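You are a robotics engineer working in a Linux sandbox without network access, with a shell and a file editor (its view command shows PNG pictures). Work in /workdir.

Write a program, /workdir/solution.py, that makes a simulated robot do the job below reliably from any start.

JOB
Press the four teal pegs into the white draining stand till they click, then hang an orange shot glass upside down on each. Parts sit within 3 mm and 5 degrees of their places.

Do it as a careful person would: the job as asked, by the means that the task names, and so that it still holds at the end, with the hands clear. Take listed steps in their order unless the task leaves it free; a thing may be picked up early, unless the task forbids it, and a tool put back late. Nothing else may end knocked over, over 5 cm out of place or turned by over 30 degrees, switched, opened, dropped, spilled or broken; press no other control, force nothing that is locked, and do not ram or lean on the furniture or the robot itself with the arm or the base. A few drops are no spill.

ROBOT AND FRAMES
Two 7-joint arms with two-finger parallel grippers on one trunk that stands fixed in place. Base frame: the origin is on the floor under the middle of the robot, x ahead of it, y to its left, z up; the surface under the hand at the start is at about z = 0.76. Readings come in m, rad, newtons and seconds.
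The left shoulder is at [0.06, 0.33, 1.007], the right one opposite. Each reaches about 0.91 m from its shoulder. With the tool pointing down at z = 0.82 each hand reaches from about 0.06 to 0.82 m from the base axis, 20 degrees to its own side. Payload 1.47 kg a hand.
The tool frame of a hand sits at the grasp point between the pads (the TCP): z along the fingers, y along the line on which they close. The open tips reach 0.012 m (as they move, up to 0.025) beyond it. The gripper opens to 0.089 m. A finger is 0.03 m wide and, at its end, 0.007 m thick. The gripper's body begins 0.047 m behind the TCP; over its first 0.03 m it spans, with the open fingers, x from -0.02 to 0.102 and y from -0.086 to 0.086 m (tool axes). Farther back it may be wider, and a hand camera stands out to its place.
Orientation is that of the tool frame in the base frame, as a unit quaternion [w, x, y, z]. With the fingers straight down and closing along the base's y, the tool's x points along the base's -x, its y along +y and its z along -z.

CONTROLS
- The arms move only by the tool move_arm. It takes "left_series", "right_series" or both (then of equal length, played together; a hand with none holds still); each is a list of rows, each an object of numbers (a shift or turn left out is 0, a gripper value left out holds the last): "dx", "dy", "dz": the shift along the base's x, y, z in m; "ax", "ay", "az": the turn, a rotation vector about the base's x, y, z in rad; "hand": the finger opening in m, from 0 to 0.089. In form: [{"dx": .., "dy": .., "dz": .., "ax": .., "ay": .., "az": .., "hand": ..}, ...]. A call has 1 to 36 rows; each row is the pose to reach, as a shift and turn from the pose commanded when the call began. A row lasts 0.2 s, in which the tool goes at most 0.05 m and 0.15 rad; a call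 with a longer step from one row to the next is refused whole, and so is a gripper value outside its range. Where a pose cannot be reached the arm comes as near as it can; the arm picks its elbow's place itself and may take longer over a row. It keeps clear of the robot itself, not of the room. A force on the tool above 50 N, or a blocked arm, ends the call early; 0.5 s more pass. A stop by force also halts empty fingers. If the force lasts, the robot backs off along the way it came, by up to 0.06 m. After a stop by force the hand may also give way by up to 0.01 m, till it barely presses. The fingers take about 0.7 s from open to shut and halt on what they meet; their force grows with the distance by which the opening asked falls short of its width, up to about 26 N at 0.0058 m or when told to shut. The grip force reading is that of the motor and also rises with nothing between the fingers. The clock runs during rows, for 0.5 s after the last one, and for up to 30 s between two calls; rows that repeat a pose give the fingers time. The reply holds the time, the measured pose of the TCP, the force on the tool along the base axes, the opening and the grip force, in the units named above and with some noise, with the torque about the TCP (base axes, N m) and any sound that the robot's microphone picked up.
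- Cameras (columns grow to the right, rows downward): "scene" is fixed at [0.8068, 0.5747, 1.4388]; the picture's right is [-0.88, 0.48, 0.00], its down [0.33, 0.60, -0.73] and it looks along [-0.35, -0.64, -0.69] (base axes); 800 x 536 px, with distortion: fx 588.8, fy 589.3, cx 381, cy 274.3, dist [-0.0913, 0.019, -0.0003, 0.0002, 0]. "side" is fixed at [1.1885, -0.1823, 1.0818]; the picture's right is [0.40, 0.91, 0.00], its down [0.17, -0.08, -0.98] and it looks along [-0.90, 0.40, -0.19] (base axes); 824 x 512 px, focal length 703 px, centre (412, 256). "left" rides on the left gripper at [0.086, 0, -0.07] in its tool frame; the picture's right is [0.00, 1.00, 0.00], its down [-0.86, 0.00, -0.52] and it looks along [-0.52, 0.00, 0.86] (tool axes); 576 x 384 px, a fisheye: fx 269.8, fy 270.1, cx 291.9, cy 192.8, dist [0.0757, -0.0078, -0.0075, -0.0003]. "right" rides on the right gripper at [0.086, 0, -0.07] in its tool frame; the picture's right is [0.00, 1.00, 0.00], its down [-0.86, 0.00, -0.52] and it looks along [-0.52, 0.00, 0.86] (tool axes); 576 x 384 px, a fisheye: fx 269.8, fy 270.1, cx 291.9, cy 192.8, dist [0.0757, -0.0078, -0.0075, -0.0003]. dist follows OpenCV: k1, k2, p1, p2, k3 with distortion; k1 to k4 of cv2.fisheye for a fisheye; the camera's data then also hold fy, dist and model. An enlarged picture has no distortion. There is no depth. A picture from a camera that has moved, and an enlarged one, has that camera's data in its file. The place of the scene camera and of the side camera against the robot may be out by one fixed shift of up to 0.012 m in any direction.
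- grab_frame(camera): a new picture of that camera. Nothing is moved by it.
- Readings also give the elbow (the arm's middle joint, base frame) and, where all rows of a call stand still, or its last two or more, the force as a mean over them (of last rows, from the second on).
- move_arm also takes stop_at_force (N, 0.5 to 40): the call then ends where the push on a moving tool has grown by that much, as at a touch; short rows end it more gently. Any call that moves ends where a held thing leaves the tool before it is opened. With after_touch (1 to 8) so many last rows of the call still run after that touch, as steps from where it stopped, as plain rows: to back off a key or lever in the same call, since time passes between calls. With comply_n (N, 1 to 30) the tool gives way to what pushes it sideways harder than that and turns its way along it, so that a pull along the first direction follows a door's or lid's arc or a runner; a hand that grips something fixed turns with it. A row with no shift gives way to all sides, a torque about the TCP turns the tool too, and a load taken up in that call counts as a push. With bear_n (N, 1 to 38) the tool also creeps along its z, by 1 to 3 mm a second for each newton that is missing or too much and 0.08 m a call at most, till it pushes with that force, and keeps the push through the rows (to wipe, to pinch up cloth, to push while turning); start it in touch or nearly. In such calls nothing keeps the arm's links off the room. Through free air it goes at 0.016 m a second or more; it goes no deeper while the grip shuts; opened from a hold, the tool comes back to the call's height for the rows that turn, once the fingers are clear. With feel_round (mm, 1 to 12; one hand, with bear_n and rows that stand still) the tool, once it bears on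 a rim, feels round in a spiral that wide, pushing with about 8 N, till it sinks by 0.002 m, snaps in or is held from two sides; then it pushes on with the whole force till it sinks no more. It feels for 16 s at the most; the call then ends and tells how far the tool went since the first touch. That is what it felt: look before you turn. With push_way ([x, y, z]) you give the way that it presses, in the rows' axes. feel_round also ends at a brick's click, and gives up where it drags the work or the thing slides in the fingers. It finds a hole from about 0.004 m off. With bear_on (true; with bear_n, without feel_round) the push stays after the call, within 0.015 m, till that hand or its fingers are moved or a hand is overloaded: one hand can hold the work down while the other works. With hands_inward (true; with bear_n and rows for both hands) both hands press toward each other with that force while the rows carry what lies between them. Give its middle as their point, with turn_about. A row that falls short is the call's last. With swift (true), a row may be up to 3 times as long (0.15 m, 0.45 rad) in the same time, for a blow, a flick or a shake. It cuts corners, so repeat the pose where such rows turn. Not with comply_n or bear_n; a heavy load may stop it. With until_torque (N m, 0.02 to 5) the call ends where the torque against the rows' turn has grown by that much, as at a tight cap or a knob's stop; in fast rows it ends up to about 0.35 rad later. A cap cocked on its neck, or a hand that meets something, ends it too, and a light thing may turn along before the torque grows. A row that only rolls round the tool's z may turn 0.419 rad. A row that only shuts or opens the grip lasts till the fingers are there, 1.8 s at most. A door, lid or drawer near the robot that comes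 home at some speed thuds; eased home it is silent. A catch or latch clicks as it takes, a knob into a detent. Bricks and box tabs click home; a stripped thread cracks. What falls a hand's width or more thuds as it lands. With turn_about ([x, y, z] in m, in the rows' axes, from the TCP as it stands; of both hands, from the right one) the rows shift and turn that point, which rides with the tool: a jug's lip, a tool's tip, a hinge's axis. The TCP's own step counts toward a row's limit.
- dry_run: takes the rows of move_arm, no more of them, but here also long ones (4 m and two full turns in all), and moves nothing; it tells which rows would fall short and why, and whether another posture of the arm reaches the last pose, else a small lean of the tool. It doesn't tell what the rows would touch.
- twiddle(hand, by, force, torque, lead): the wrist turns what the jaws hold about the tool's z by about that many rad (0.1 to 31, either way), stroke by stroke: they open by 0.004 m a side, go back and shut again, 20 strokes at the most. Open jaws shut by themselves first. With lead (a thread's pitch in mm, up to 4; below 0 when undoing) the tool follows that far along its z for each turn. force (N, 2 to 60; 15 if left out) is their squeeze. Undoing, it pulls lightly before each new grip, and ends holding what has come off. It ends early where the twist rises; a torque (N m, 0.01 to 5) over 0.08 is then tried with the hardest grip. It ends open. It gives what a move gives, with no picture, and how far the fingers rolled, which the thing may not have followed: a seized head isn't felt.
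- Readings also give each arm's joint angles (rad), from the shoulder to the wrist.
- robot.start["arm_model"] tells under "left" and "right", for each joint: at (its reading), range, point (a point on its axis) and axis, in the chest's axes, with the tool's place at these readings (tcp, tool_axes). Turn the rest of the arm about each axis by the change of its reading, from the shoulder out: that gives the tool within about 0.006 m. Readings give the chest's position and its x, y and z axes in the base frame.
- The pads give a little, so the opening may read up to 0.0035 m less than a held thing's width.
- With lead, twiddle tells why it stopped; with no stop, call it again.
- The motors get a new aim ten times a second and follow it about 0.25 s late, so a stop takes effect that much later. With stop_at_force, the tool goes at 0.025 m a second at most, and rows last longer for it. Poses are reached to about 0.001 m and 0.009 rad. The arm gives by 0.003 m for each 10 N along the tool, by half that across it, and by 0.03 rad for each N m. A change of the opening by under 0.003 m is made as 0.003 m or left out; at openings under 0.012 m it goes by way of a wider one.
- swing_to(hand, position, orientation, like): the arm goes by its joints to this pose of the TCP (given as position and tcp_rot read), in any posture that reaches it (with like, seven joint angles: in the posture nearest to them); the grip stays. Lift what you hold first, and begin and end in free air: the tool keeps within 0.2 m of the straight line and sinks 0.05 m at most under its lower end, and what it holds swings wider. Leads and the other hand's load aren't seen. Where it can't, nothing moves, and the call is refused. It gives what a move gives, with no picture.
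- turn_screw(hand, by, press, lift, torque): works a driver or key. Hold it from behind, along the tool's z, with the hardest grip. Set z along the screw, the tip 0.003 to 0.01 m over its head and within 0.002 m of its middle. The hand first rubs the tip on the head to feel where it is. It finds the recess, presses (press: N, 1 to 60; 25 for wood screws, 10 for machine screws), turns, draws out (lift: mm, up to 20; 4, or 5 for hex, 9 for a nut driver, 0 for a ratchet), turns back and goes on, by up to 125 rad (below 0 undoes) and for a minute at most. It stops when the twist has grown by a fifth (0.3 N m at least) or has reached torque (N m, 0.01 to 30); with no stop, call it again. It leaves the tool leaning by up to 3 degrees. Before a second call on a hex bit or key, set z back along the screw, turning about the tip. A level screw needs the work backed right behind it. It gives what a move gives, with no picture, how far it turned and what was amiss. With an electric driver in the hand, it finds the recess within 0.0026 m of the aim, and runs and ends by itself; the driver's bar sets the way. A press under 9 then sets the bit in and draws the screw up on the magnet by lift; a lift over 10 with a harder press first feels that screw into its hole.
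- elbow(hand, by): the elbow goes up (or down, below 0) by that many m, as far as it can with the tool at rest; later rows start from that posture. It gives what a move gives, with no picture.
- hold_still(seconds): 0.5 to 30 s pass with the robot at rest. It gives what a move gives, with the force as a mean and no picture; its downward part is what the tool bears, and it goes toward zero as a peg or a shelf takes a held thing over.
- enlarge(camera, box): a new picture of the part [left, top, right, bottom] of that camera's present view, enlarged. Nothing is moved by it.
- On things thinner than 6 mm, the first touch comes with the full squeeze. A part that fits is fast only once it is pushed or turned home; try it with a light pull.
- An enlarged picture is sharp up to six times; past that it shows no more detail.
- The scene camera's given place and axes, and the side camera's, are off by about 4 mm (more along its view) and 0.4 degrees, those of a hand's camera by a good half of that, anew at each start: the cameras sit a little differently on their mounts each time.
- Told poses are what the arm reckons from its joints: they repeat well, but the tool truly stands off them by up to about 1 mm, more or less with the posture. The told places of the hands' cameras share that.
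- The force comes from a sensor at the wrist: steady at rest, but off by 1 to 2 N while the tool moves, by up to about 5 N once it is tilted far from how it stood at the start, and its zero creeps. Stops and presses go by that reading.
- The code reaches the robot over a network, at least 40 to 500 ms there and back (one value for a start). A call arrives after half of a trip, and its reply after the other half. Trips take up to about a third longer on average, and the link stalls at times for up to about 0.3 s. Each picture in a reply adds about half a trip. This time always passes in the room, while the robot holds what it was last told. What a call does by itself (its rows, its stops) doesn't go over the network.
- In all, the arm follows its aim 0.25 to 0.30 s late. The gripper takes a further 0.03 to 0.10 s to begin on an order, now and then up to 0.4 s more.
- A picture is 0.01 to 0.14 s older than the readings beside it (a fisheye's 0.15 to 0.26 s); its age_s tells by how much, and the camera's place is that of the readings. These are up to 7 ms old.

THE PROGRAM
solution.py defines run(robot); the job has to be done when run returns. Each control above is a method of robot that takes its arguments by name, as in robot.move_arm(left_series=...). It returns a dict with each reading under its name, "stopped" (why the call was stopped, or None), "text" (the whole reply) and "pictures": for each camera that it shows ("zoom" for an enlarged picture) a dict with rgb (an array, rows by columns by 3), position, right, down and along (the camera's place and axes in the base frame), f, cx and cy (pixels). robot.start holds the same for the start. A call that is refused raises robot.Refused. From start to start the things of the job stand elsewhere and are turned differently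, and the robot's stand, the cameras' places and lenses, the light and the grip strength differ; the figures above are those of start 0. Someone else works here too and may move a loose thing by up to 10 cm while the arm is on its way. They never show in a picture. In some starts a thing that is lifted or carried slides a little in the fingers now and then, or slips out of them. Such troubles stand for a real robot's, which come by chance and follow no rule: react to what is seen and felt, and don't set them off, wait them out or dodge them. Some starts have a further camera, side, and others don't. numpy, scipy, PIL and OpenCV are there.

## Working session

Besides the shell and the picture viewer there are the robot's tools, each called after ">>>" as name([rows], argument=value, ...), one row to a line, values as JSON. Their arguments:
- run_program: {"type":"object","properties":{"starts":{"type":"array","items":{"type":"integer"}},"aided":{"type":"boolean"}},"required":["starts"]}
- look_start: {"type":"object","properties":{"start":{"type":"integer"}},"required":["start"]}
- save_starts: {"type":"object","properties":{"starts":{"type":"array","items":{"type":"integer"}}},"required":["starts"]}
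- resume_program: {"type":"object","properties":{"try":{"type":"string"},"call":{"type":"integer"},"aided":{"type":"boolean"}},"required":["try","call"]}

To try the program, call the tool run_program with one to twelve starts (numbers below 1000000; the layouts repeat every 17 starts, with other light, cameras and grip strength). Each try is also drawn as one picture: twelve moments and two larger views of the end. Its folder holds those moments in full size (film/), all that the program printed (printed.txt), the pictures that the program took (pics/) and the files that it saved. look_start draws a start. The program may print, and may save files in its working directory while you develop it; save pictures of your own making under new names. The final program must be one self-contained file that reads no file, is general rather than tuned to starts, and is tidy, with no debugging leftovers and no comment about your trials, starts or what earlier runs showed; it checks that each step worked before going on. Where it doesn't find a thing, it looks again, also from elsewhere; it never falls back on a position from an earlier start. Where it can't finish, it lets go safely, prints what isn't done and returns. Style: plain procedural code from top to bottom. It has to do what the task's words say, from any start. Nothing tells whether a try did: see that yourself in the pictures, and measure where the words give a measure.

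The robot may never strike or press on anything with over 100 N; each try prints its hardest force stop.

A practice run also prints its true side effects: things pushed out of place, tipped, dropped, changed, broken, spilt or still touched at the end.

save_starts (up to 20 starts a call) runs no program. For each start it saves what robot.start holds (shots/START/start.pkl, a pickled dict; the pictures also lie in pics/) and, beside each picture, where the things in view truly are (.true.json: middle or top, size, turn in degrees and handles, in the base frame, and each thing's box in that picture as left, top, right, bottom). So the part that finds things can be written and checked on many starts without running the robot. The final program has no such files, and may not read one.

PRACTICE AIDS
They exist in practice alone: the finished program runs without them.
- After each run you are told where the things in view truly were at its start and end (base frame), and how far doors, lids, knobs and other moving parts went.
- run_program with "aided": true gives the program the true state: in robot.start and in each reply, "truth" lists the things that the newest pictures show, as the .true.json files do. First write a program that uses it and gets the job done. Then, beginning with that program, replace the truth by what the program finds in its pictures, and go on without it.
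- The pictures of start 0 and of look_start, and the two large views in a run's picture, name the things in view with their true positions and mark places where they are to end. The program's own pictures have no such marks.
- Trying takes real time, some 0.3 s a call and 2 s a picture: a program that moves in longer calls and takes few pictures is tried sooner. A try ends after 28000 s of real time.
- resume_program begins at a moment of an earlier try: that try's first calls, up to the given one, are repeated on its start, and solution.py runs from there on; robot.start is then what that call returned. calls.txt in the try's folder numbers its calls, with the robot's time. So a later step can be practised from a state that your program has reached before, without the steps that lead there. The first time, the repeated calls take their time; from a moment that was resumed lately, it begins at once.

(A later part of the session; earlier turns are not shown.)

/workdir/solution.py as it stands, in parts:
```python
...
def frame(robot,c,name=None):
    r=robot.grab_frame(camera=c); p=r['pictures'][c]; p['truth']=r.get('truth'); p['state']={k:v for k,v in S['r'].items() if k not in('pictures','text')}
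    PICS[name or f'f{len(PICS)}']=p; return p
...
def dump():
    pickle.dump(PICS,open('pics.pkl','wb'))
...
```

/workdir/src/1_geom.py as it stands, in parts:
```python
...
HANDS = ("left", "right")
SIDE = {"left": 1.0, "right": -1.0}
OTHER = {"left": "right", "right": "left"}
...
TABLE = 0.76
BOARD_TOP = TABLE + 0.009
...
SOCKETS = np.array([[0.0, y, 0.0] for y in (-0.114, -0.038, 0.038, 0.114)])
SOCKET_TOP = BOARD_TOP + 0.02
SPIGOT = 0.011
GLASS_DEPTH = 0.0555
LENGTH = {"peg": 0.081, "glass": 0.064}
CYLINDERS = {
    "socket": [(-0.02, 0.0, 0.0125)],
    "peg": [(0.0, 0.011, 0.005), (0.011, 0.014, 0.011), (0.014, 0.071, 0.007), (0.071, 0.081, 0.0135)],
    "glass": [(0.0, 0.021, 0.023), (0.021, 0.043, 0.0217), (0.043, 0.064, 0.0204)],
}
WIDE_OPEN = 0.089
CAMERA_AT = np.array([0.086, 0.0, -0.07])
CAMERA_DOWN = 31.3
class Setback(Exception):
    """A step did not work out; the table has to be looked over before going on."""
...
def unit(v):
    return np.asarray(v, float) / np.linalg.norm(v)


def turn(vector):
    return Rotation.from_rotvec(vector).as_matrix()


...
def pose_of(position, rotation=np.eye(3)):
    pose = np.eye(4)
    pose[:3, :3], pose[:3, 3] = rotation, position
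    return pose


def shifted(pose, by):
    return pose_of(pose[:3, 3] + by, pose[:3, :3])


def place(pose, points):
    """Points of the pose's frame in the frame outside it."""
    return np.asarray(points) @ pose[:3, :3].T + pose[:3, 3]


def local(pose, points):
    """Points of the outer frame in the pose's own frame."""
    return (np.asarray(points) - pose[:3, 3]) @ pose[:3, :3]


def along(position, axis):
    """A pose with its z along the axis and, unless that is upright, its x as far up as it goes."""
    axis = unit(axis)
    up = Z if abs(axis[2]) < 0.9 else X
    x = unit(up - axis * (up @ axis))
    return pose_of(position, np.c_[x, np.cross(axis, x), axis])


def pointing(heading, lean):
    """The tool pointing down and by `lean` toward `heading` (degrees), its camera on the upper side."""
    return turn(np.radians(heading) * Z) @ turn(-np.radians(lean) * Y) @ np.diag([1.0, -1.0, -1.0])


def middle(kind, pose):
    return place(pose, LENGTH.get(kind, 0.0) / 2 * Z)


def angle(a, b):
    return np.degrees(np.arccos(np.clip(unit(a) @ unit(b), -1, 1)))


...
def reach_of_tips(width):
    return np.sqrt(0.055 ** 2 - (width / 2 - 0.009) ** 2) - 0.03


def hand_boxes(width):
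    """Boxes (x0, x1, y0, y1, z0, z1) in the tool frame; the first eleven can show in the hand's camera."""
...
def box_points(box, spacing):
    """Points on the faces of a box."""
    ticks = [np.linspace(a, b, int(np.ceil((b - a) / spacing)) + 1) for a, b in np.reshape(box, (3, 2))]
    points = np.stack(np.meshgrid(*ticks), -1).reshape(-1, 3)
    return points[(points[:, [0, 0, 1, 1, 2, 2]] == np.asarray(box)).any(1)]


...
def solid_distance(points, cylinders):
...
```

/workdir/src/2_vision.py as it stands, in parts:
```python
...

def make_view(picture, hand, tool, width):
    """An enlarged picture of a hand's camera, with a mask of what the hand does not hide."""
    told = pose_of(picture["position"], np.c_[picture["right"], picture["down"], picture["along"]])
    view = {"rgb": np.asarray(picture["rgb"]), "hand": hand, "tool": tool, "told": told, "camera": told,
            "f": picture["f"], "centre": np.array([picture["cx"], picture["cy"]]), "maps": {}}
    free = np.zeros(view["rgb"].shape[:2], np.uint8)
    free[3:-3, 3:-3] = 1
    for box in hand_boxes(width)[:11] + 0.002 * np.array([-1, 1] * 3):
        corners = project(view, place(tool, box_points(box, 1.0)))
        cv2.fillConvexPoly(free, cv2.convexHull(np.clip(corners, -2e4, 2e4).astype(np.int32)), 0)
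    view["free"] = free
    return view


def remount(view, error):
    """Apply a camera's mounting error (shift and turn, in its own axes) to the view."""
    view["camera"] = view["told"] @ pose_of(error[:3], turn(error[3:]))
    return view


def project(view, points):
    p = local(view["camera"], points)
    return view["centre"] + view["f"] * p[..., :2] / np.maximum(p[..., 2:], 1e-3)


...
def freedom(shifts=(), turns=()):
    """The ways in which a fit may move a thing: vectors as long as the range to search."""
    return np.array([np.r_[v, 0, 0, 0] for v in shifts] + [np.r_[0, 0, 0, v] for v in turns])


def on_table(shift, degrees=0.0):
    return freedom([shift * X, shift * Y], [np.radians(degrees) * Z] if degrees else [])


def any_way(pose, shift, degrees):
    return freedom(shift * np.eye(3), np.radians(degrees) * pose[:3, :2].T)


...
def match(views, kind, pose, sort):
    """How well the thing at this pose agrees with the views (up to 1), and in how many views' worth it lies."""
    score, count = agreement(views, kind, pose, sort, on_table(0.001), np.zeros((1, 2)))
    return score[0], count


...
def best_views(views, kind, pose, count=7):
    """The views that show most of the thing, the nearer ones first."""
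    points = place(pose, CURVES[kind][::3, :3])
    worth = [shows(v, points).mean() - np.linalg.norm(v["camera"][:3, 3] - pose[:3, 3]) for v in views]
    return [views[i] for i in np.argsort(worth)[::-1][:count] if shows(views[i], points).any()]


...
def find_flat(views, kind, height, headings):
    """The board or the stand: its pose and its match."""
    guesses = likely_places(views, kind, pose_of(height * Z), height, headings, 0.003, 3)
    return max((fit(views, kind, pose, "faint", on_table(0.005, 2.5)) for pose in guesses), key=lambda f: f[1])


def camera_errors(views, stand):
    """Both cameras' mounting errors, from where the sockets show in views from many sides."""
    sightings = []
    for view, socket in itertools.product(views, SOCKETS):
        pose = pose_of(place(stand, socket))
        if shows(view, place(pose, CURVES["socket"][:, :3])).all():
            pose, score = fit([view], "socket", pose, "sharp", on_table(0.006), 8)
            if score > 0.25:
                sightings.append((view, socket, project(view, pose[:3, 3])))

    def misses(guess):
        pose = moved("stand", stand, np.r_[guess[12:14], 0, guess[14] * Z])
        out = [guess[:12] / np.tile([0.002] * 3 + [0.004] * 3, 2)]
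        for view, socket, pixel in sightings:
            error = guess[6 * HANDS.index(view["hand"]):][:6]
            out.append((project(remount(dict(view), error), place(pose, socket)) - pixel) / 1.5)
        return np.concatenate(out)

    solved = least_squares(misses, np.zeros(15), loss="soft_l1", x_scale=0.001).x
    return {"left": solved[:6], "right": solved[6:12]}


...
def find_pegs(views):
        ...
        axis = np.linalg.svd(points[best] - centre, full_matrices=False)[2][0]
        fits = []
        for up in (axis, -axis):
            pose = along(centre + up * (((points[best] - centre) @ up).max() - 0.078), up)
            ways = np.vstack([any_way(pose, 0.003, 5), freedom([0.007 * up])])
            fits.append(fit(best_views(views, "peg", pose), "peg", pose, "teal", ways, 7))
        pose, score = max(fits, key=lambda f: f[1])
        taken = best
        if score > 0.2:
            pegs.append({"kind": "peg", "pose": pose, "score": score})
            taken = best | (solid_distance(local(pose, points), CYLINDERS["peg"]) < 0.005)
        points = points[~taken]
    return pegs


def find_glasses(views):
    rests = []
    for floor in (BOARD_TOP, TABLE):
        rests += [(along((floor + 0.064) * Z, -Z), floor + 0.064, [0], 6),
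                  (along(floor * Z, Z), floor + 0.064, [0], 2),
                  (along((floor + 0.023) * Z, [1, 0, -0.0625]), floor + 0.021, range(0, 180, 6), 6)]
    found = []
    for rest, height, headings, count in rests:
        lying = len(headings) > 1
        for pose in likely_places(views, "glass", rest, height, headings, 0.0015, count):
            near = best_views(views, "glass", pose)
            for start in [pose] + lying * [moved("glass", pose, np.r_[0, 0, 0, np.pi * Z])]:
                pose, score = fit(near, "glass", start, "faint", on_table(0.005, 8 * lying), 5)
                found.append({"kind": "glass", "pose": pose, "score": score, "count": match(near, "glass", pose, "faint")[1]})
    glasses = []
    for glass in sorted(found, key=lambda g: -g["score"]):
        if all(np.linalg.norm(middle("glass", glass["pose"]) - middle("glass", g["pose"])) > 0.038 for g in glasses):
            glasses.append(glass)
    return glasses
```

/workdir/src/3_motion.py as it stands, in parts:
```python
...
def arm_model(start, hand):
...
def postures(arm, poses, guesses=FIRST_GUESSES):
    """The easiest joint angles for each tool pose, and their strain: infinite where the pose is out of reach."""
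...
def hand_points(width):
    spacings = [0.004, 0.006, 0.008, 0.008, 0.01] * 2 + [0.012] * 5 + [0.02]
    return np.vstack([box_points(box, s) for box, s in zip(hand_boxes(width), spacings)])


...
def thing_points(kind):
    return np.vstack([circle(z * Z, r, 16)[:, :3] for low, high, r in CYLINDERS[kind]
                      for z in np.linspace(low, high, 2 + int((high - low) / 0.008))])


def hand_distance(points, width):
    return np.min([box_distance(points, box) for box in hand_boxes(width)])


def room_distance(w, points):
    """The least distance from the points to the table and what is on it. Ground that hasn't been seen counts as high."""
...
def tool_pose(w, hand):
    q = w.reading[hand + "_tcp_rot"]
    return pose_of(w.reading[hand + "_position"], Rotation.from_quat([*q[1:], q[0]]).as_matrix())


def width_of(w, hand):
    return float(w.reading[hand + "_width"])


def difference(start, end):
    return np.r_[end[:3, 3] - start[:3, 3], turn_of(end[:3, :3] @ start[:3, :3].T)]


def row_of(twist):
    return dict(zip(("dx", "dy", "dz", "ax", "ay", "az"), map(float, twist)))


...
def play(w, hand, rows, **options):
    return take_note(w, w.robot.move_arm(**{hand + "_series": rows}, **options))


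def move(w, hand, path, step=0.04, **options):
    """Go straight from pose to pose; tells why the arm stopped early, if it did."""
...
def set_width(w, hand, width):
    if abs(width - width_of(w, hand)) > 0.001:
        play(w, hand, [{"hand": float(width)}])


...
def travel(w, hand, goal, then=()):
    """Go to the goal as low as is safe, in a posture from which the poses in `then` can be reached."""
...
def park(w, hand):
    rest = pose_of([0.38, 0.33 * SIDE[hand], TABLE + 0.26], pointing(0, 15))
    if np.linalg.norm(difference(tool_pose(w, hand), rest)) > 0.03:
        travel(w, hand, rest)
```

```bash
cd /workdir && cat > src/4_look.py <<'E'
# ---------------------------------------------------------------- looking

TILES = ([110, 10, 300, 200], [284, 10, 474, 200], [197, 140, 387, 330])
# Places of the left camera (x, y, height over the table) and its headings; the right one's are mirrored.
# The first is in the base frame, the others are counted from the stand.
OVERVIEW = [(0.58, 0.14, 0.4, 0)]
CLOSE_BY = [(-0.3, 0.14, 0.34, 0), (-0.14, 0.22, 0.34, -55), (-0.2, 0.04, 0.34, 45), (-0.1, 0.0, 0.32, -30)]
FARTHER_OUT = [(-0.02, 0.16, 0.36, -10), (-0.2, 0.34, 0.38, 0), (-0.38, 0.3, 0.38, 0), (-0.4, 0.05, 0.36, -30)]
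EDGES = {"peg": "sharp", "glass": "faint", "socket": "sharp"}
LEAST_MATCH = {"peg": 0.3, "glass": 0.3, "socket": 0.3}


def look(w, hand, box):
    picture = w.robot.enlarge(camera=hand, box=[int(v) for v in box])["pictures"]["zoom"]
    return remount(make_view(picture, hand, tool_pose(w, hand), width_of(w, hand)), w.camera_errors[hand])


def look_at(w, hand, things):
    """An enlarged view of these things, each a kind and a pose."""
    lens = w.robot.start["pictures"][hand]
    points = np.vstack([place(pose, thing_points(kind)) for kind, pose in things])
    x, y, z = local(tool_pose(w, hand) @ w.mounts[hand], points).T
    off = np.arctan2(np.hypot(x, y), z)
    stretch = lens["f"] * off * (1 + lens["dist"][0] * off ** 2) / np.hypot(x, y)
    pixels = np.c_[lens["cx"] + stretch * x, lens["cy"] + stretch * y]
    half = np.clip(np.ptp(pixels, axis=0).max() // 2 + 20, 48, 130)
    centre = np.clip((pixels.min(0) + pixels.max(0)) // 2, half, np.array(lens["rgb"].shape[1::-1]) - half)
    return look(w, hand, np.r_[centre - half, centre + half])


def look_round(w, stops, origin):
    views = []
    for hand in HANDS:
        park(w, OTHER[hand])
        for x, y, height, heading in stops:
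            rotation = pointing(heading * SIDE[hand], CAMERA_DOWN)
            eye = np.array([origin[0] + x, origin[1] + y * SIDE[hand], TABLE + height])
            pose = pose_of(eye - rotation @ CAMERA_AT, rotation)
            if np.isfinite(postures(w.arms[hand], [pose])[1][0]):
                travel(w, hand, pose)
                views += [look(w, hand, box) for box in TILES]
    for view in views:
        if w.held[view["hand"]]:
            load = w.held[view["hand"]]
            hide(view, place(view["tool"] @ load["in_hand"], 1.2 * thing_points(load["kind"]) - 0.007 * Z))
    return views


def find_stand(w, views):
    stand, score = find_flat(views, "stand", SOCKET_TOP, range(-90, 90, 3))
    if score < 0.2:
        raise Setback("the stand can't be seen")
    w.stand, w.board = stand, find_flat(views, "board", BOARD_TOP, range(-180, 180, 3))[0]


def seat(w, kind, k):
    """Where the peg's tip or the glass's mouth is to end at this socket."""
    return place(w.stand, SOCKETS[k]) + Z * (-SPIGOT + (kind == "glass") * (LENGTH["peg"] - GLASS_DEPTH))


def socket_of(w, thing):
    """The socket in which this peg stands or over which this glass hangs, if any."""
    for k in range(4):
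        off = thing["pose"][:3, 3] - seat(w, thing["kind"], k)
        if np.linalg.norm(off) < 0.007 and angle(thing["pose"][:3, 2], Z) < 12:
            return k
    return None


def placed(w, kind):
    return {socket_of(w, thing): thing for thing in w.things if thing["kind"] == kind and socket_of(w, thing) is not None}


def take_stock(w, views):
    """Find all pegs and glasses; tells whether there are four of each."""
    things = []
    for k in sorted(w.clicked):
        peg, glass = (pose_of(seat(w, kind, k)) for kind in ("peg", "glass"))
        near = best_views(views, "glass", glass, 10)
        glass, score = fit(near, "glass", glass, "faint", np.vstack([on_table(0.005), any_way(glass, 0.001, 2)[2:]]))
        if score > 0.4:
            things += [{"kind": "peg", "pose": peg}, {"kind": "glass", "pose": glass}]
        elif fit(near, "peg", peg, "teal", on_table(0.003))[1] > 0.2:
            things.append({"kind": "peg", "pose": peg})
        else:
            w.clicked.remove(k)
    complete = True
    for kind, finder, apart in (("peg", find_pegs, 0.016), ("glass", find_glasses, 0.036)):
        missing = 4 - sum(thing["kind"] == kind for thing in things + [t for t in w.held.values() if t])
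        for score, pose in sorted(finder(views) if missing else [], key=lambda f: -f[0]):
            if missing and all(solid_distance(local(t["pose"], middle(kind, pose)), CYLINDERS[t["kind"]]) > apart / 4
                               and (t["kind"] != kind or np.linalg.norm(middle(kind, t["pose"]) - middle(kind, pose)) > apart)
                               for t in things):
                things.append({"kind": kind, "pose": squared(kind, pose)})
                missing -= 1
        complete &= not missing
    w.things = things
    return complete


def survey(w):
    """Look the table over with both hands' cameras, from farther out as well if something is missing."""
    views = look_round(w, OVERVIEW, (0, 0))
    find_stand(w, views)
    views += look_round(w, CLOSE_BY, w.stand[:2, 3])
    if not w.calibrated:
        find_stand(w, views)
        w.camera_errors, w.calibrated = camera_errors(views, w.stand), True
        views = [remount(view, w.camera_errors[view["hand"]]) for view in views]
    find_stand(w, views)
    if not take_stock(w, views):
        take_stock(w, views + look_round(w, FARTHER_OUT, w.stand[:2, 3]))


def find_again(view, thing):
    """Correct the thing's place by a close view, which also shows whether it is still there."""
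    kind, pose = thing["kind"], thing["pose"]
    pose, score = fit([view], kind, pose, EDGES[kind], on_table(0.005, 4 * (abs(pose[2, 2]) < 0.9)), 9)
    if score < LEAST_MATCH[kind]:
        raise Setback(f"a {kind} isn't where it was")
    thing["pose"] = pose


def held_at(w, hand):
    return w.held[hand]["kind"], tool_pose(w, hand) @ w.held[hand]["in_hand"]


def measure_held(w, hand, views):
    """Find how the thing sits in the fingers now; it may have slid or swung between the pads."""
    (kind, pose), tool = held_at(w, hand), tool_pose(w, hand)
    x, y, z = tool[:3, :3].T
    ways = freedom([0.004 * x, 0.002 * y, 0.004 * z], [0.07 * y, 0.035 * unit(np.cross(y, pose[:3, 2]))])
    pose, score = fit(views, kind, pose, EDGES[kind], ways, 9)
    if score < LEAST_MATCH[kind]:
        raise Setback(f"the {kind} in the {hand} hand can't be made out")
    w.held[hand]["in_hand"] = np.linalg.inv(tool) @ pose
E
cat > src/5_job.py <<'E'
# ---------------------------------------------------------------- grips

# Kind; whether the grip can put the thing in its place; where along the axis the pads lie; the width there;
# then, the better ones first: leans from the axis, how far the fingertips go past it, how much wider the jaws open.
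GRIPS = [("peg", True, 0.0765, 0.027, (30, 40), (0.0128,), (0.018, 0.01)),
         ("peg", False, 0.034, 0.014, (90, 105, 75, 120, 60), (0.008, 0.005, 0.002), (0.026, 0.014, 0.008)),
         ("peg", False, 0.0125, 0.0216, (160, 145), (0.012,), (0.018,)),
         ("glass", True, 0.052, 0.04, (30, 40), (0.012,), (0.022, 0.012)),
         ("glass", False, 0.01, 0.045, (160, 145), (0.0113,), (0.021, 0.011)),
         ("glass", False, 0.014, 0.045, (90, 105, 120, 75, 135), (0.01, 0.004), (0.021, 0.011))]
FINGER_CORNER = np.array([-0.0135, 0.0, 0.0245])
HARDEST_PRESS = 42.0


@functools.lru_cache(maxsize=None)
def grips(kind, placing):
    """Ways to hold the thing, each with the tool's pose in the thing's frame."""
    found = []
    for _, _, height, width, leans, pasts, gaps in (g for g in GRIPS if g[:2] == (kind, placing)):
        for lean, past, heading, flip in itertools.product(leans, pasts, range(0, 360, 15), range(2 - placing)):
            rotation = pointing(heading, lean) @ turn(np.pi * flip * Z)
            pose = pose_of(height * Z - (reach_of_tips(width) - past) * rotation[:, 2], rotation)
            found.append({"pose": pose, "width": width, "gaps": gaps, "placing": placing,
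                          "reluctance": 0.2 * leans.index(lean) + 0.5 * pasts.index(past)})
    return found


def way_up(tool):
    """Upward, within the plane of the pads."""
    return unit(Z - tool[2, 1] * tool[:3, 1])


def forward_of(tool):
    return unit(tool[:3, 2] * [1, 1, 0])


def choose_grip(w, hand, thing, placing, margin):
    """The easiest grip that the hand gets to with this margin all round, or None."""
    options = [grip for grip in grips(thing["kind"], placing) if (thing["pose"] @ grip["pose"])[2, 2] < -0.6]
    if not options:
        return None
    tools = np.array([thing["pose"] @ grip["pose"] for grip in options])
    strain = postures(w.arms[hand], tools, FIRST_GUESSES[::3])[1] + 2 * np.abs(tools[:, 2, 1])
    costs = [(strain[i] + grip["reluctance"] + 0.3 * j, i, gap) for i, grip in enumerate(options)
             for j, gap in enumerate(grip["gaps"]) if np.isfinite(strain[i])]
    for cost, i, gap in sorted(costs):
        opening = round(options[i]["width"] + gap, 3)
        stages = [(0.0, round(options[i]["width"] + 0.008, 3))] + [(up, opening) for up in (0.0, 0.012, 0.03, 0.06)]
        if all(room_distance(w, place(tools[i], hand_points(width)) + up * way_up(tools[i])) > margin for up, width in stages):
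            return dict(options[i], opening=opening, cost=cost)
    return None


def choose_socket(w, hand, kind, in_hand, opening, sockets):
    """The socket that this hand serves most easily, its outer ones first, and the thing's turn there; or None."""
    options = [(k, turn(np.radians(heading) * Z)) for k in sockets for heading in range(0, 360, 10)]
    tools = np.array([pose_of(seat(w, kind, k), rotation) @ np.linalg.inv(in_hand) for k, rotation in options])
    costs = postures(w.arms[hand], tools, FIRST_GUESSES[3:4])[1] - 3 * SIDE[hand] * (tools[:, 1, 3] - w.stand[1, 3])
    for i in np.argsort(costs)[:np.isfinite(costs).sum()]:
        if room_distance(w, place(tools[i], hand_points(opening))) > 0.003:
            return {"socket": options[i][0], "turn": options[i][1], "cost": costs[i]}
    return None


def choose_pick(w, kind, sockets):
    """Which thing to take next, with which hand and grip: awkward ones first, while both hands have sockets left."""
    usual = grips(kind, True)[0]
    places = {hand: choose_socket(w, hand, kind, np.linalg.inv(usual["pose"]), 0.05, sockets) for hand in HANDS}
    loose = [thing for thing in w.things if thing["kind"] == kind and socket_of(w, thing) is None]
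    loose.sort(key=lambda t: abs(t["pose"][2, 2]) - abs(t["pose"][1, 3] - w.stand[1, 3]))
    for margin, thing in itertools.product((0.003, 0.0015), loose):
        plans = []
        for hand, placing in itertools.product(HANDS, (True, False)):
            end = places[hand if placing else OTHER[hand]]
            grip = end and choose_grip(w, hand, thing, placing, margin)
            if grip:
                plans.append((grip["cost"] + 2 * end["cost"] + 5 * (not placing), hand, grip))
        if plans:
            return (thing,) + min(plans, key=lambda plan: plan[0])[1:]
    return None


# ---------------------------------------------------------------- taking, handing over and putting down

def close_on(w, hand, thing, grip):
    play(w, hand, [{"hand": 0.0}])
    if abs(width_of(w, hand) - grip["width"]) > 0.0045:
        set_width(w, hand, grip["opening"])
        raise Setback(f"the {hand} hand didn't get hold of the {thing['kind']}")
    tool = tool_pose(w, hand)
    centred = shifted(thing["pose"], -local(tool, place(thing["pose"], grip["pose"][:3, 3]))[1] * tool[:3, 1])
    w.held[hand] = dict(grip, kind=thing["kind"], in_hand=np.linalg.inv(tool) @ centred)
    w.things = [other for other in w.things if other is not thing]


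def let_go(w, hand):
    """Open the hand; gives the thing as it is left."""
    (kind, pose), opening = held_at(w, hand), w.held[hand]["opening"]
    w.held[hand] = None
    set_width(w, hand, opening)
    return {"kind": kind, "pose": pose}


def back_out(w, hand, step=0.02):
    """Leave a tight place by the way noted on going in."""
    way_out, w.way_out[hand] = w.way_out[hand], None
    if way_out is not None:
        glide(w, hand, [way_out], step)


def reach_for(w, hand, thing, grip):
    """From above the thing: look, go down with care and shut the fingers on it."""
    up = way_up(thing["pose"] @ grip["pose"])
    for height in (0.09, 0.035):
        glide(w, hand, [shifted(thing["pose"] @ grip["pose"], height * up)], 0.02)
        find_again(look_at(w, hand, [(thing["kind"], thing["pose"])]), thing)
        w.way_out[hand] = shifted(thing["pose"] @ grip["pose"], 0.11 * up)
    goal = thing["pose"] @ grip["pose"]
    glide(w, hand, [shifted(goal, 0.025 * up)], within=0.001)
    glide(w, hand, [goal], 0.003, within=0.001, stop_at_force=4)
    close_on(w, hand, thing, grip)


def pick_up(w, hand, thing, grip):
    park(w, OTHER[hand])
    set_width(w, hand, grip["opening"])
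    goal = thing["pose"] @ grip["pose"]
    travel(w, hand, shifted(goal, 0.09 * way_up(goal)), then=[goal])
    reach_for(w, hand, thing, grip)
    glide(w, hand, [shifted(tool_pose(w, hand), 0.02 * way_up(goal))], 0.004)
    back_out(w, hand)
    measure_held(w, hand, [look_at(w, hand, [held_at(w, hand)])])


def grips_beside(thing):
    """The placing grips that the other hand can take while this one holds the thing."""
    giver = np.vstack([hand_points(round(thing[key], 3)) for key in ("width", "opening")])
    giver, options = local(thing["in_hand"], giver), []
    for grip in grips(thing["kind"], True):
        points = local(grip["pose"], giver)
        gap = min(hand_distance(points, grip["width"] + grip["gaps"][0]), hand_distance(points, grip["width"]),
                  hand_distance(points + 0.03 * Z, grip["width"] + grip["gaps"][0]))
        if gap > 0.003:
            options.append(dict(grip, opening=round(grip["width"] + grip["gaps"][0], 3),
                                cost=grip["reluctance"] + 150 * max(0.012 - gap, 0)))
    return options


def choose_meeting(w, giver):
    """Where and how the thing is held out between the arms, and the grip with which the other hand takes it."""
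    thing, taker, plans = w.held[giver], OTHER[giver], []
    options = sorted(grips_beside(thing), key=lambda grip: grip["cost"])
    poses = []
    for heading, rise, spin in itertools.product(range(45, 150, 25), (-30, -5, 20, 45), range(0, 360, 30)):
        axis = turn(np.radians(heading) * SIDE[taker] * Z) @ turn(-np.radians(rise) * Y) @ X
        poses.append(along(MEETING - LENGTH[thing["kind"]] / 2 * axis, axis) @ pose_of(0 * Z, turn(np.radians(spin) * Z)))
    tools = np.array(poses) @ np.linalg.inv(thing["in_hand"])
    strain = postures(w.arms[giver], tools)[1] + np.where(tools[:, 2, 2] < 0.1, 0, np.inf)
    pairs = [(i, grip) for i in np.argsort(strain)[:40] for grip in options[:16]]
    if pairs:
        takes = np.array([poses[i] @ grip["pose"] for i, grip in pairs])
        costs = postures(w.arms[taker], takes)[1] + [strain[i] + grip["cost"] for i, grip in pairs]
        for j in np.argsort(costs)[:np.isfinite(costs).sum()]:
            i, grip = pairs[j]
            waiting = shifted(takes[j], -0.09 * takes[j][:3, 2])
            if all(room_distance(w, place(tool, hand_points(0.066))) > 0.02 for tool in (tools[i], takes[j], waiting)):
                return tools[i], grip
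    raise Setback(f"the {thing['kind']} can't be handed over")


def hand_over(w, giver):
    taker, kind = OTHER[giver], w.held[giver]["kind"]
    offer, grip = choose_meeting(w, giver)
    park(w, taker)
    travel(w, giver, offer, then=[shifted(offer, -0.09 * offer[:3, 2])])
    set_width(w, taker, grip["opening"])
    measure_held(w, giver, [look_at(w, giver, [held_at(w, giver)])])
    goal = held_at(w, giver)[1] @ grip["pose"]
    w.way_out[taker] = shifted(goal, -0.09 * goal[:3, 2])
    travel(w, taker, w.way_out[taker], then=[goal])
    glide(w, taker, [shifted(goal, -0.04 * goal[:3, 2])], 0.02)
    measure_held(w, giver, [look_at(w, hand, [held_at(w, giver)]) for hand in HANDS])
    goal = held_at(w, giver)[1] @ grip["pose"]
    glide(w, taker, [shifted(goal, -0.03 * goal[:3, 2])], within=0.001)
    glide(w, taker, [goal], 0.004, within=0.001, stop_at_force=4)
    close_on(w, taker, {"kind": kind, "pose": held_at(w, giver)[1]}, grip)
    w.way_out = {taker: None, giver: shifted(offer, -0.09 * offer[:3, 2])}
    let_go(w, giver)
    back_out(w, giver)
    park(w, giver)
    measure_held(w, taker, [look_at(w, taker, [held_at(w, taker)])])
    return taker


# ---------------------------------------------------------------- pegs and glasses

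def insert_peg(w, hand, k, rotation):
    """Put the held peg into the socket as far as it goes freely, and let go of it."""
    def over_socket():
        return pose_of(place(w.stand, SOCKETS[k]), rotation) @ np.linalg.inv(w.held[hand]["in_hand"])

    aside = 0.016 * Z - 0.026 * forward_of(over_socket())
    travel(w, hand, shifted(over_socket(), aside), then=[shifted(over_socket(), -SPIGOT * Z)])
    for nudge in 0.001 * np.array([0 * X, 0 * X, X, -X, Y, -Y]):
        socket = {"kind": "socket", "pose": pose_of(place(w.stand, SOCKETS[k]))}
        view = look_at(w, hand, [held_at(w, hand), ("socket", socket["pose"])])
        measure_held(w, hand, [view])
        find_again(view, socket)
        w.stand = shifted(w.stand, socket["pose"][:3, 3] - place(w.stand, SOCKETS[k]))
        goal = shifted(over_socket(), nudge)
        w.way_out[hand] = shifted(goal, 0.02 * Z)
        glide(w, hand, [shifted(goal, 0.016 * Z), shifted(goal, 0.006 * Z)], 0.01, within=0.0004)
        clicks = w.clicks
        for _ in range(2):
            move(w, hand, [shifted(goal, -0.016 * Z)], 0.002, stop_at_force=5)
            if tool_pose(w, hand)[2, 3] < goal[2, 3] - 0.006:
                let_go(w, hand)
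                w.things.append({"kind": "peg", "pose": pose_of(seat(w, "peg", k))})
                w.clicked |= {k} if w.clicks > clicks else set()
                w.way_out[hand] = shifted(goal, 0.035 * Z)
                return back_out(w, hand)
        back_out(w, hand, 0.005)
        glide(w, hand, [shifted(goal, aside)], 0.01)
    raise Setback("a peg doesn't go into its socket")


def press_peg(w, k):
    """Press on the peg's head with the shut fingers, a little harder at each step, till it clicks."""
    peg, hand = placed(w, "peg")[k], HANDS[k < 2]
    x, y, _ = peg["pose"][:3, 3] - w.arms[hand]["points"][0]
    rotation = pointing(np.degrees(np.arctan2(y, x)), 30)

    def on_head():
        return pose_of(np.r_[peg["pose"][:2, 3], seat(w, "peg", k)[2] + LENGTH["peg"] + 0.001] - rotation @ FINGER_CORNER, rotation)

    park(w, OTHER[hand])
    set_width(w, hand, 0.045)
    travel(w, hand, shifted(on_head(), 0.02 * Z))
    find_again(look_at(w, hand, [("peg", peg["pose"])]), peg)
    set_width(w, hand, 0.0)
    goal, w.way_out[hand] = on_head(), shifted(on_head(), 0.04 * Z)
    glide(w, hand, [shifted(goal, 0.012 * Z)], within=0.001)
    unloaded, clicks, pushed = w.reading[hand + "_force"][2], w.clicks, np.zeros(6)
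    move(w, hand, [shifted(goal, -0.006 * Z)], 0.002, stop_at_force=3)
    if abs(tool_pose(w, hand)[2, 3] - goal[2, 3]) > 0.004:
        raise Setback("a peg's head isn't at the height that it should have")
    force = 0.0
    while w.clicks == clicks and force < HARDEST_PRESS and pushed[2] > -0.07:
        step = 0.8 * difference(tool_pose(w, hand), goal)
        step[2] = -0.002
        if play(w, hand, [row_of(step)]):
            raise Setback("the press on a peg was stopped")
        pushed, force = pushed + step, w.reading[hand + "_force"][2] - unloaded
    play(w, hand, [row_of(-share * pushed) for share in np.linspace(0.2, 1, 5)])
    back_out(w, hand)
    if w.clicks == clicks:
        raise Setback("a peg didn't click")
    w.clicked.add(k)


def lower_glass(w, hand, peg, rotation):
    """Lower the held glass over the peg till it rests on the head; let go and see where it hangs."""
    goal = pose_of(place(peg["pose"], (LENGTH["peg"] - GLASS_DEPTH) * Z), rotation) @ np.linalg.inv(w.held[hand]["in_hand"])
    w.way_out[hand] = shifted(goal, (GLASS_DEPTH + 0.015) * Z)
    glide(w, hand, [shifted(goal, 0.009 * Z)], 0.005, within=0.0005, stop_at_force=3)
    if not move(w, hand, [shifted(goal, -0.01 * Z)], 0.0015, stop_at_force=2.5):
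        raise Setback("the glass met no peg")
    let_go(w, hand)
    glass = {"kind": "glass", "pose": pose_of(place(peg["pose"], (LENGTH["peg"] - GLASS_DEPTH) * Z), rotation)}
    w.things.append(glass)
    w.way_out[hand] = shifted(goal, 0.05 * Z)
    back_out(w, hand, 0.01)
    find_again(look_at(w, hand, [("glass", glass["pose"])]), glass)
    return glass


def hang_glass(w, hand, k, rotation):
    peg = placed(w, "peg")[k]

    def over_peg():
        return pose_of(place(peg["pose"], (LENGTH["peg"] + 0.015) * Z), rotation) @ np.linalg.inv(w.held[hand]["in_hand"])

    travel(w, hand, shifted(over_peg(), -0.05 * forward_of(over_peg())), then=[shifted(over_peg(), -0.07 * Z)])
    view = look_at(w, hand, [held_at(w, hand), ("peg", peg["pose"])])
    measure_held(w, hand, [view])
    find_again(view, peg)
    glide(w, hand, [over_peg()], 0.02, within=0.001)
    lower_glass(w, hand, peg, rotation)


def bring(w, kind, sockets):
    """Get a thing of this kind into a hand that can place it; gives that hand, the socket and the thing's turn."""
    hand = next((hand for hand in HANDS if w.held[hand]), None)
    if hand is None:
        plan = choose_pick(w, kind, sockets)
        if plan is None:
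            raise Setback(f"no {kind} can be taken")
        thing, hand, grip = plan
        pick_up(w, hand, thing, grip)
    if not w.held[hand]["placing"]:
        hand = hand_over(w, hand)
    end = choose_socket(w, hand, kind, w.held[hand]["in_hand"], w.held[hand]["opening"], sockets)
    if end is None:
        raise Setback(f"the {hand} hand reaches no free socket")
    park(w, OTHER[hand])
    return hand, end["socket"], end["turn"]


def work(w):
    while len(w.clicked) < 4:
        standing = [k for k in placed(w, "peg") if k not in w.clicked]
        if standing:
            press_peg(w, standing[0])
        else:
            insert_peg(w, *bring(w, "peg", [k for k in range(4) if k not in w.clicked]))
    while len(placed(w, "glass")) < 4:
        hang_glass(w, *bring(w, "glass", [k for k in range(4) if k not in placed(w, "glass")]))


def begin(robot):
    w = SimpleNamespace(robot=robot, reading=robot.start, stand=None, board=None, things=[], clicked=set(), clicks=0,
                        held=dict.fromkeys(HANDS), way_out=dict.fromkeys(HANDS), calibrated=False,
                        camera_errors=dict.fromkeys(HANDS, np.zeros(6)))
    w.arms = {hand: arm_model(robot.start, hand) for hand in HANDS}
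    w.mounts = {hand: np.linalg.inv(tool_pose(w, hand)) @ camera_pose(robot.start["pictures"][hand]) for hand in HANDS}
    return w


def run(robot):
    w = begin(robot)
    for _ in range(5):
        try:
            for hand in HANDS:
                back_out(w, hand)
            survey(w)
            if len(placed(w, "glass")) == 4:
                break
            work(w)
        except (Setback, robot.Refused) as setback:
            print("Setback:", setback)
    for hand in HANDS:
        park(w, hand)
E
python3 - <<'E'
p='/workdir/src/2_vision.py'; s=open(p).read()
s=s.replace('''def make_view(picture, hand, tool, width):
    """An enlarged picture of a hand's camera, with a mask of what the hand does not hide."""
    told = pose_of(picture["position"], np.c_[picture["right"], picture["down"], picture["along"]])
''','''def camera_pose(picture):
    return pose_of(picture["position"], np.c_[picture["right"], picture["down"], picture["along"]])


def make_view(picture, hand, tool, width):
    """An enlarged picture of a hand's camera, with a mask of what the hand does not hide."""
    told = camera_pose(picture)
''')
s=s.replace('''    free = np.zeros(view["rgb"].shape[:2], np.uint8)
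    free[3:-3, 3:-3] = 1
    for box in hand_boxes(width)[:11] + 0.002 * np.array([-1, 1] * 3):
        corners = project(view, place(tool, box_points(box, 1.0)))
        cv2.fillConvexPoly(free, cv2.convexHull(np.clip(corners, -2e4, 2e4).astype(np.int32)), 0)
    view["free"] = free
    return view
''','''    view["free"] = np.zeros(view["rgb"].shape[:2], np.uint8)
    view["free"][3:-3, 3:-3] = 1
    for box in hand_boxes(width)[:11] + 0.002 * np.array([-1, 1] * 3):
        hide(view, place(tool, box_points(box, 1.0)))
    return view


def hide(view, points):
    cv2.fillConvexPoly(view["free"], cv2.convexHull(np.clip(project(view, points), -2e4, 2e4).astype(np.int32)), 0)
''')
s=s.replace('''        if score > 0.2:
            pegs.append({"kind": "peg", "pose": pose, "score": score})''','''        if score > 0.25:
            pegs.append((score, pose))''')
s=s[:s.index('                found.append({"kind": "glass"')]+'''                found.append((score * min(match(near, "glass", pose, "faint")[1] / 2.5, 1), pose))
    return [(score, pose) for score, pose in found if score > 0.37]
'''
open(p,'w').write(s)
p='/workdir/src/1_geom.py'; s=open(p).read()
s=s.replace('''def angle(a, b):''','''def squared(kind, pose):
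    """The same thing with its frame set square to the table; an axis that is nearly upright is taken as upright."""
    axis = pose[:3, 2] if abs(pose[2, 2]) < 0.998 else Z * np.sign(pose[2, 2])
    return along(middle(kind, pose) - LENGTH[kind] / 2 * axis, axis)


def angle(a, b):''')
s=s.replace("WIDE_OPEN = 0.089\n","MEETING = np.array([0.47, 0.0, TABLE + 0.18])\n")
open(p,'w').write(s)
E
cat > dev/wrap.py <<'E'

# ================= development wrapper =================
import pickle as _pk, time as _tm, traceback as _tb
np.set_printoptions(precision=4, suppress=True, linewidth=200)
_D = SimpleNamespace(w=None, truth=None, views=[], log=open("log.txt", "w"), t0=_tm.time(), tag="", depth=0)
def _p(*a):
    t = _D.w.reading["time_s"] if _D.w else 0
    print("%6.1f" % t, *a, file=_D.log, flush=True)
_NAME = {"peg": "teal peg", "glass": "orange shot glass", "stand": "white draining stand", "socket": "white draining stand"}
def _err(kind, pose):
    if not _D.truth: return ""
    L = [t for t in _D.truth if t["name"] == _NAME[kind]]
    if not L: return "(unseen)"
    m = middle(kind, pose)
    if kind in ("socket", "stand"):
        t = L[0]; P = pose_of([t["centre"][0], t["centre"][1], SOCKET_TOP], turn(np.radians(t["yaw"] + 90) * Z))
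        c = min(place(P, SOCKETS), key=lambda s: np.linalg.norm(s - m)) if kind == "socket" else P[:3, 3]
        return "err%s yaw%s" % (((m - c) * 1000).round(1), t["yaw"])
    t = min(L, key=lambda t: np.linalg.norm(m - t["centre"]))
    return "err%s tilt%.0f/%s" % (((m - t["centre"]) * 1000).round(1), angle(pose[:3, 2] * (1 if kind == "peg" else -1), Z), t["tilt"])
def _wrap(name, after=None, before=None):
    f = globals()[name]
    def g(*a, **k):
        if before: before(*a, **k)
        r = f(*a, **k)
        if after: after(r, *a, **k)
        return r
    globals()[name] = g
def _b(w, *a): _D.w = w
_wrap("begin", after=lambda w, r: _b(w))
_mv = make_view
def make_view(picture, hand, tool, width):
    v = _mv(picture, hand, tool, width); v["width"] = width; v["n"] = len(_D.views)
    _D.views.append(v); return v
class _Robot:
    def __init__(s, r): s.r = r; s.start = r.start; s.Refused = r.Refused; s.n = 0
    def __getattr__(s, name):
        def g(**k):
            r = getattr(s.r, name)(**k); s.n += 1
            if name == "enlarge":
                _D.truth = r.get("truth"); r["pictures"]["zoom"]["truth"] = _D.truth; _D.truths.append(_D.truth)
            x = [l for l in r["text"].split("\n") if not l.startswith(("left_", "right_", "chest", "time_s"))]
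            if name == "dry_run":
                if "every row is in reach" not in r["text"]: _p("   dry:", r["text"][:300].replace("\n", " | "))
            elif name != "enlarge" and (x or name == "swing_to"):
                _p("   #%d" % s.n, name, [h for h in HANDS if h + "_series" in k], x, "F", r["left_force"], r["right_force"], "w", r["left_width"], r["right_width"])
            return r
        return g
_D.truths = []
_fit = fit; _D.last = None
def fit(views, kind, pose, sort, ways, rounds=6):
    r = _fit(views, kind, pose, sort, ways, rounds); _D.last = (views, kind, pose, r); return r
def _show(tag):
    views, kind, p0, (p1, sc) = _D.last
    for v in views: v.setdefault("fits", []).append((tag, kind, p0, p1, sc))
    _p("  ", tag, kind, "v%s" % [v["n"] for v in views], "score %.2f" % sc, "moved%s %.1fdeg" % (((middle(kind, p1) - middle(kind, p0)) * 1000).round(1), angle(p0[:3, 2], p1[:3, 2])), _err(kind, p1))
def _guard(name, tag):
    f = globals()[name]
    def g(*a, **k):
        try: return f(*a, **k)
        finally: _show(tag)
    globals()[name] = g
_guard("find_again", "again"); _guard("measure_held", "held")
def _stock(r, w, views):
    _p("STOCK", r, "stand", w.stand[:2, 3], _err("stand", w.stand), "cam", (w.camera_errors["left"] * 1000).round(1), (w.camera_errors["right"] * 1000).round(1), "clicked", w.clicked)
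    keep = _D.truth; _D.truth = [t for v in views for t in (_D.truths[v["n"]] or [])]
    for t in w.things: _p("     ", t["kind"], middle(t["kind"], t["pose"]).round(3), t["pose"][:3, 2].round(2), socket_of(w, t), _err(t["kind"], t["pose"]))
    _D.truth = keep
_wrap("take_stock", after=_stock)
_wrap("find_pegs", after=lambda r, v: _p("   peg scores", [round(s, 2) for s, p in r]))
_wrap("find_glasses", after=lambda r, v: _p("   glass scores", sorted({(round(s, 2), *middle("glass", p).round(2)[:2].tolist()) for s, p in r})[::-1][:9]))
_wrap("find_flat", after=lambda r, v, kind, *a: _p("   flat", kind, r[0][:2, 3], "%.2f" % r[1]))
_wrap("pick_up", before=lambda w, h, t, g: _p("PICK #%d" % w.robot.n, h, t["kind"], middle(t["kind"], t["pose"]).round(3), "z", (t["pose"] @ g["pose"])[:3, 2].round(2), "open", g["opening"], "cost %.2f" % g["cost"], "rel %.1f" % g["reluctance"]))
_wrap("close_on", after=lambda r, w, h, t, g: _p("   closed", h, width_of(w, h), "F", w.reading["left_force"], w.reading["right_force"]))
for _n in ("hand_over", "insert_peg", "press_peg", "hang_glass", "set_down", "centre_glass", "survey"):
    if _n in globals(): _wrap(_n, before=lambda w, *a, _n=_n: _p(_n.upper(), "#%d" % w.robot.n, [x for x in a if isinstance(x, (str, int))]))
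_gl = glide
def glide(w, hand, path, step=0.04, within=0.003, **o):
    n = w.robot.n; _gl(w, hand, path, step, within, **o)
    d = difference(tool_pose(w, hand), path[-1])
    if within < 0.002: _p("      glide within", within, "calls", w.robot.n - n, "miss", (d[:3] * 1000).round(1), np.degrees(d[3:]).round(1))
_lg = let_go
def let_go(w, hand):
    kind, pose = held_at(w, hand); _p("   let go", hand, kind, "origin", pose[:3, 3], "tilt %.1f" % angle(pose[:3, 2], Z), "F", w.reading[hand + "_force"]); return _lg(w, hand)
_si = Setback.__init__
def _init(s, *a): _si(s, *a); _p("SETBACK", *a)
Setback.__init__ = _init
_run = run
def run(robot):
    try: _run(_Robot(robot))
    except Exception: _p(_tb.format_exc()); print(_tb.format_exc()[-700:])
    _p("END real %.0f cpu %.0f" % (_tm.time() - _D.t0, _tm.process_time()))
    out = []
    for v, t in zip(_D.views, _D.truths):
        d = {k: x for k, x in v.items() if k not in ("maps", "rgb", "free")}
        d["jpg"] = cv2.imencode(".jpg", v["rgb"], [cv2.IMWRITE_JPEG_QUALITY, 97])[1]; d["truth"] = t; d["mask"] = cv2.imencode(".png", v["free"])[1]; out.append(d)
    _pk.dump(out, open("views.pkl", "wb"))
E
cat > dev/build.sh <<'E'
#!/bin/bash
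cd /workdir
python3 - "$@" <<'P'
import glob,sys
s='\n\n'.join(open(f).read() for f in sorted(glob.glob('src/*.py')))
if 'final' not in sys.argv: s+=open('dev/wrap.py').read()
open('solution.py','w').write(s)
compile(s,'solution.py','exec')
P
E
chmod +x dev/build.sh; dev/build.sh; wc -l solution.py; df -h /workdir | tail -1
```

```text
1280 solution.py
/dev/vda        252G  2.1G   80G   3% /
```

>>> run_program(starts=[7], aided=true)

```text
start 7: the program ran to its end; ended at 641 s after 506 calls; force stops 0; side effects: none; picture: runs/009_start7/film.png
truly, at the start (base frame, m): orange shot glass middle [0.545, 0.094, 0.801], turned -90.0 degrees; orange shot glass middle [0.509, 0.019, 0.801], turned 140.0 degrees; orange shot glass middle [0.545, -0.058, 0.801], turned -90.0 degrees; orange shot glass middle [0.545, -0.134, 0.801], turned -90.0 degrees; teal peg middle [0.619, 0.094, 0.811], turned -90.0 degrees; teal peg middle [0.619, 0.018, 0.811], turned -90.0 degrees; teal peg middle [0.619, -0.058, 0.811], turned -90.0 degrees; teal peg middle [0.619, -0.134, 0.811], turned -90.0 degrees; kitchen scale tare button middle [0.544, 0.345, 0.779], slid to -0.0 (shut 0.0, open 0.002); kitchen scale middle [0.63, 0.4, 0.769], turned -90.0 degrees; grey work board middle [0.64, -0.02, 0.771], turned -90.0 degrees
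truly, at the end (base frame, m): orange shot glass middle [0.715, -0.134, 0.835], turned -90.0 degrees; orange shot glass middle [0.716, -0.058, 0.835], turned 50.0 degrees; orange shot glass middle [0.716, 0.018, 0.835], turned -90.0 degrees; orange shot glass middle [0.717, 0.094, 0.835], turned -100.0 degrees; teal peg middle [0.715, -0.134, 0.819], turned -120.0 degrees; teal peg middle [0.715, -0.058, 0.819], turned -90.0 degrees; teal peg middle [0.715, 0.018, 0.819], turned -63.0 degrees; teal peg middle [0.715, 0.094, 0.819], turned -60.0 degrees; kitchen scale tare button middle [0.544, 0.345, 0.779], slid to -0.0 (shut 0.0, open 0.002); kitchen scale middle [0.63, 0.4, 0.769], turned -90.0 degrees; round tray middle [0.66, -0.48, 0.772], turned -90.0 degrees
truly, parts that move: kitchen scale tare button slides from 0 (shut) to 2 (open) mm: -0 at the start, -0 to -0 on the way, -0 at the end; spare carton top flap turns from 0 (shut) to 100 (open) degrees: -0 at the start, -0 to -0 on the way, -0 at the end; spare carton front wall turns from 0 (shut) to 90 (open) degrees: -0 at the start, -0 to -0 on the way, -0 at the end; ink pad lid turns from 0 (shut) to 180 (open) degrees: 180 at the start, 180 to 180 on the way, 180 at the end
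```

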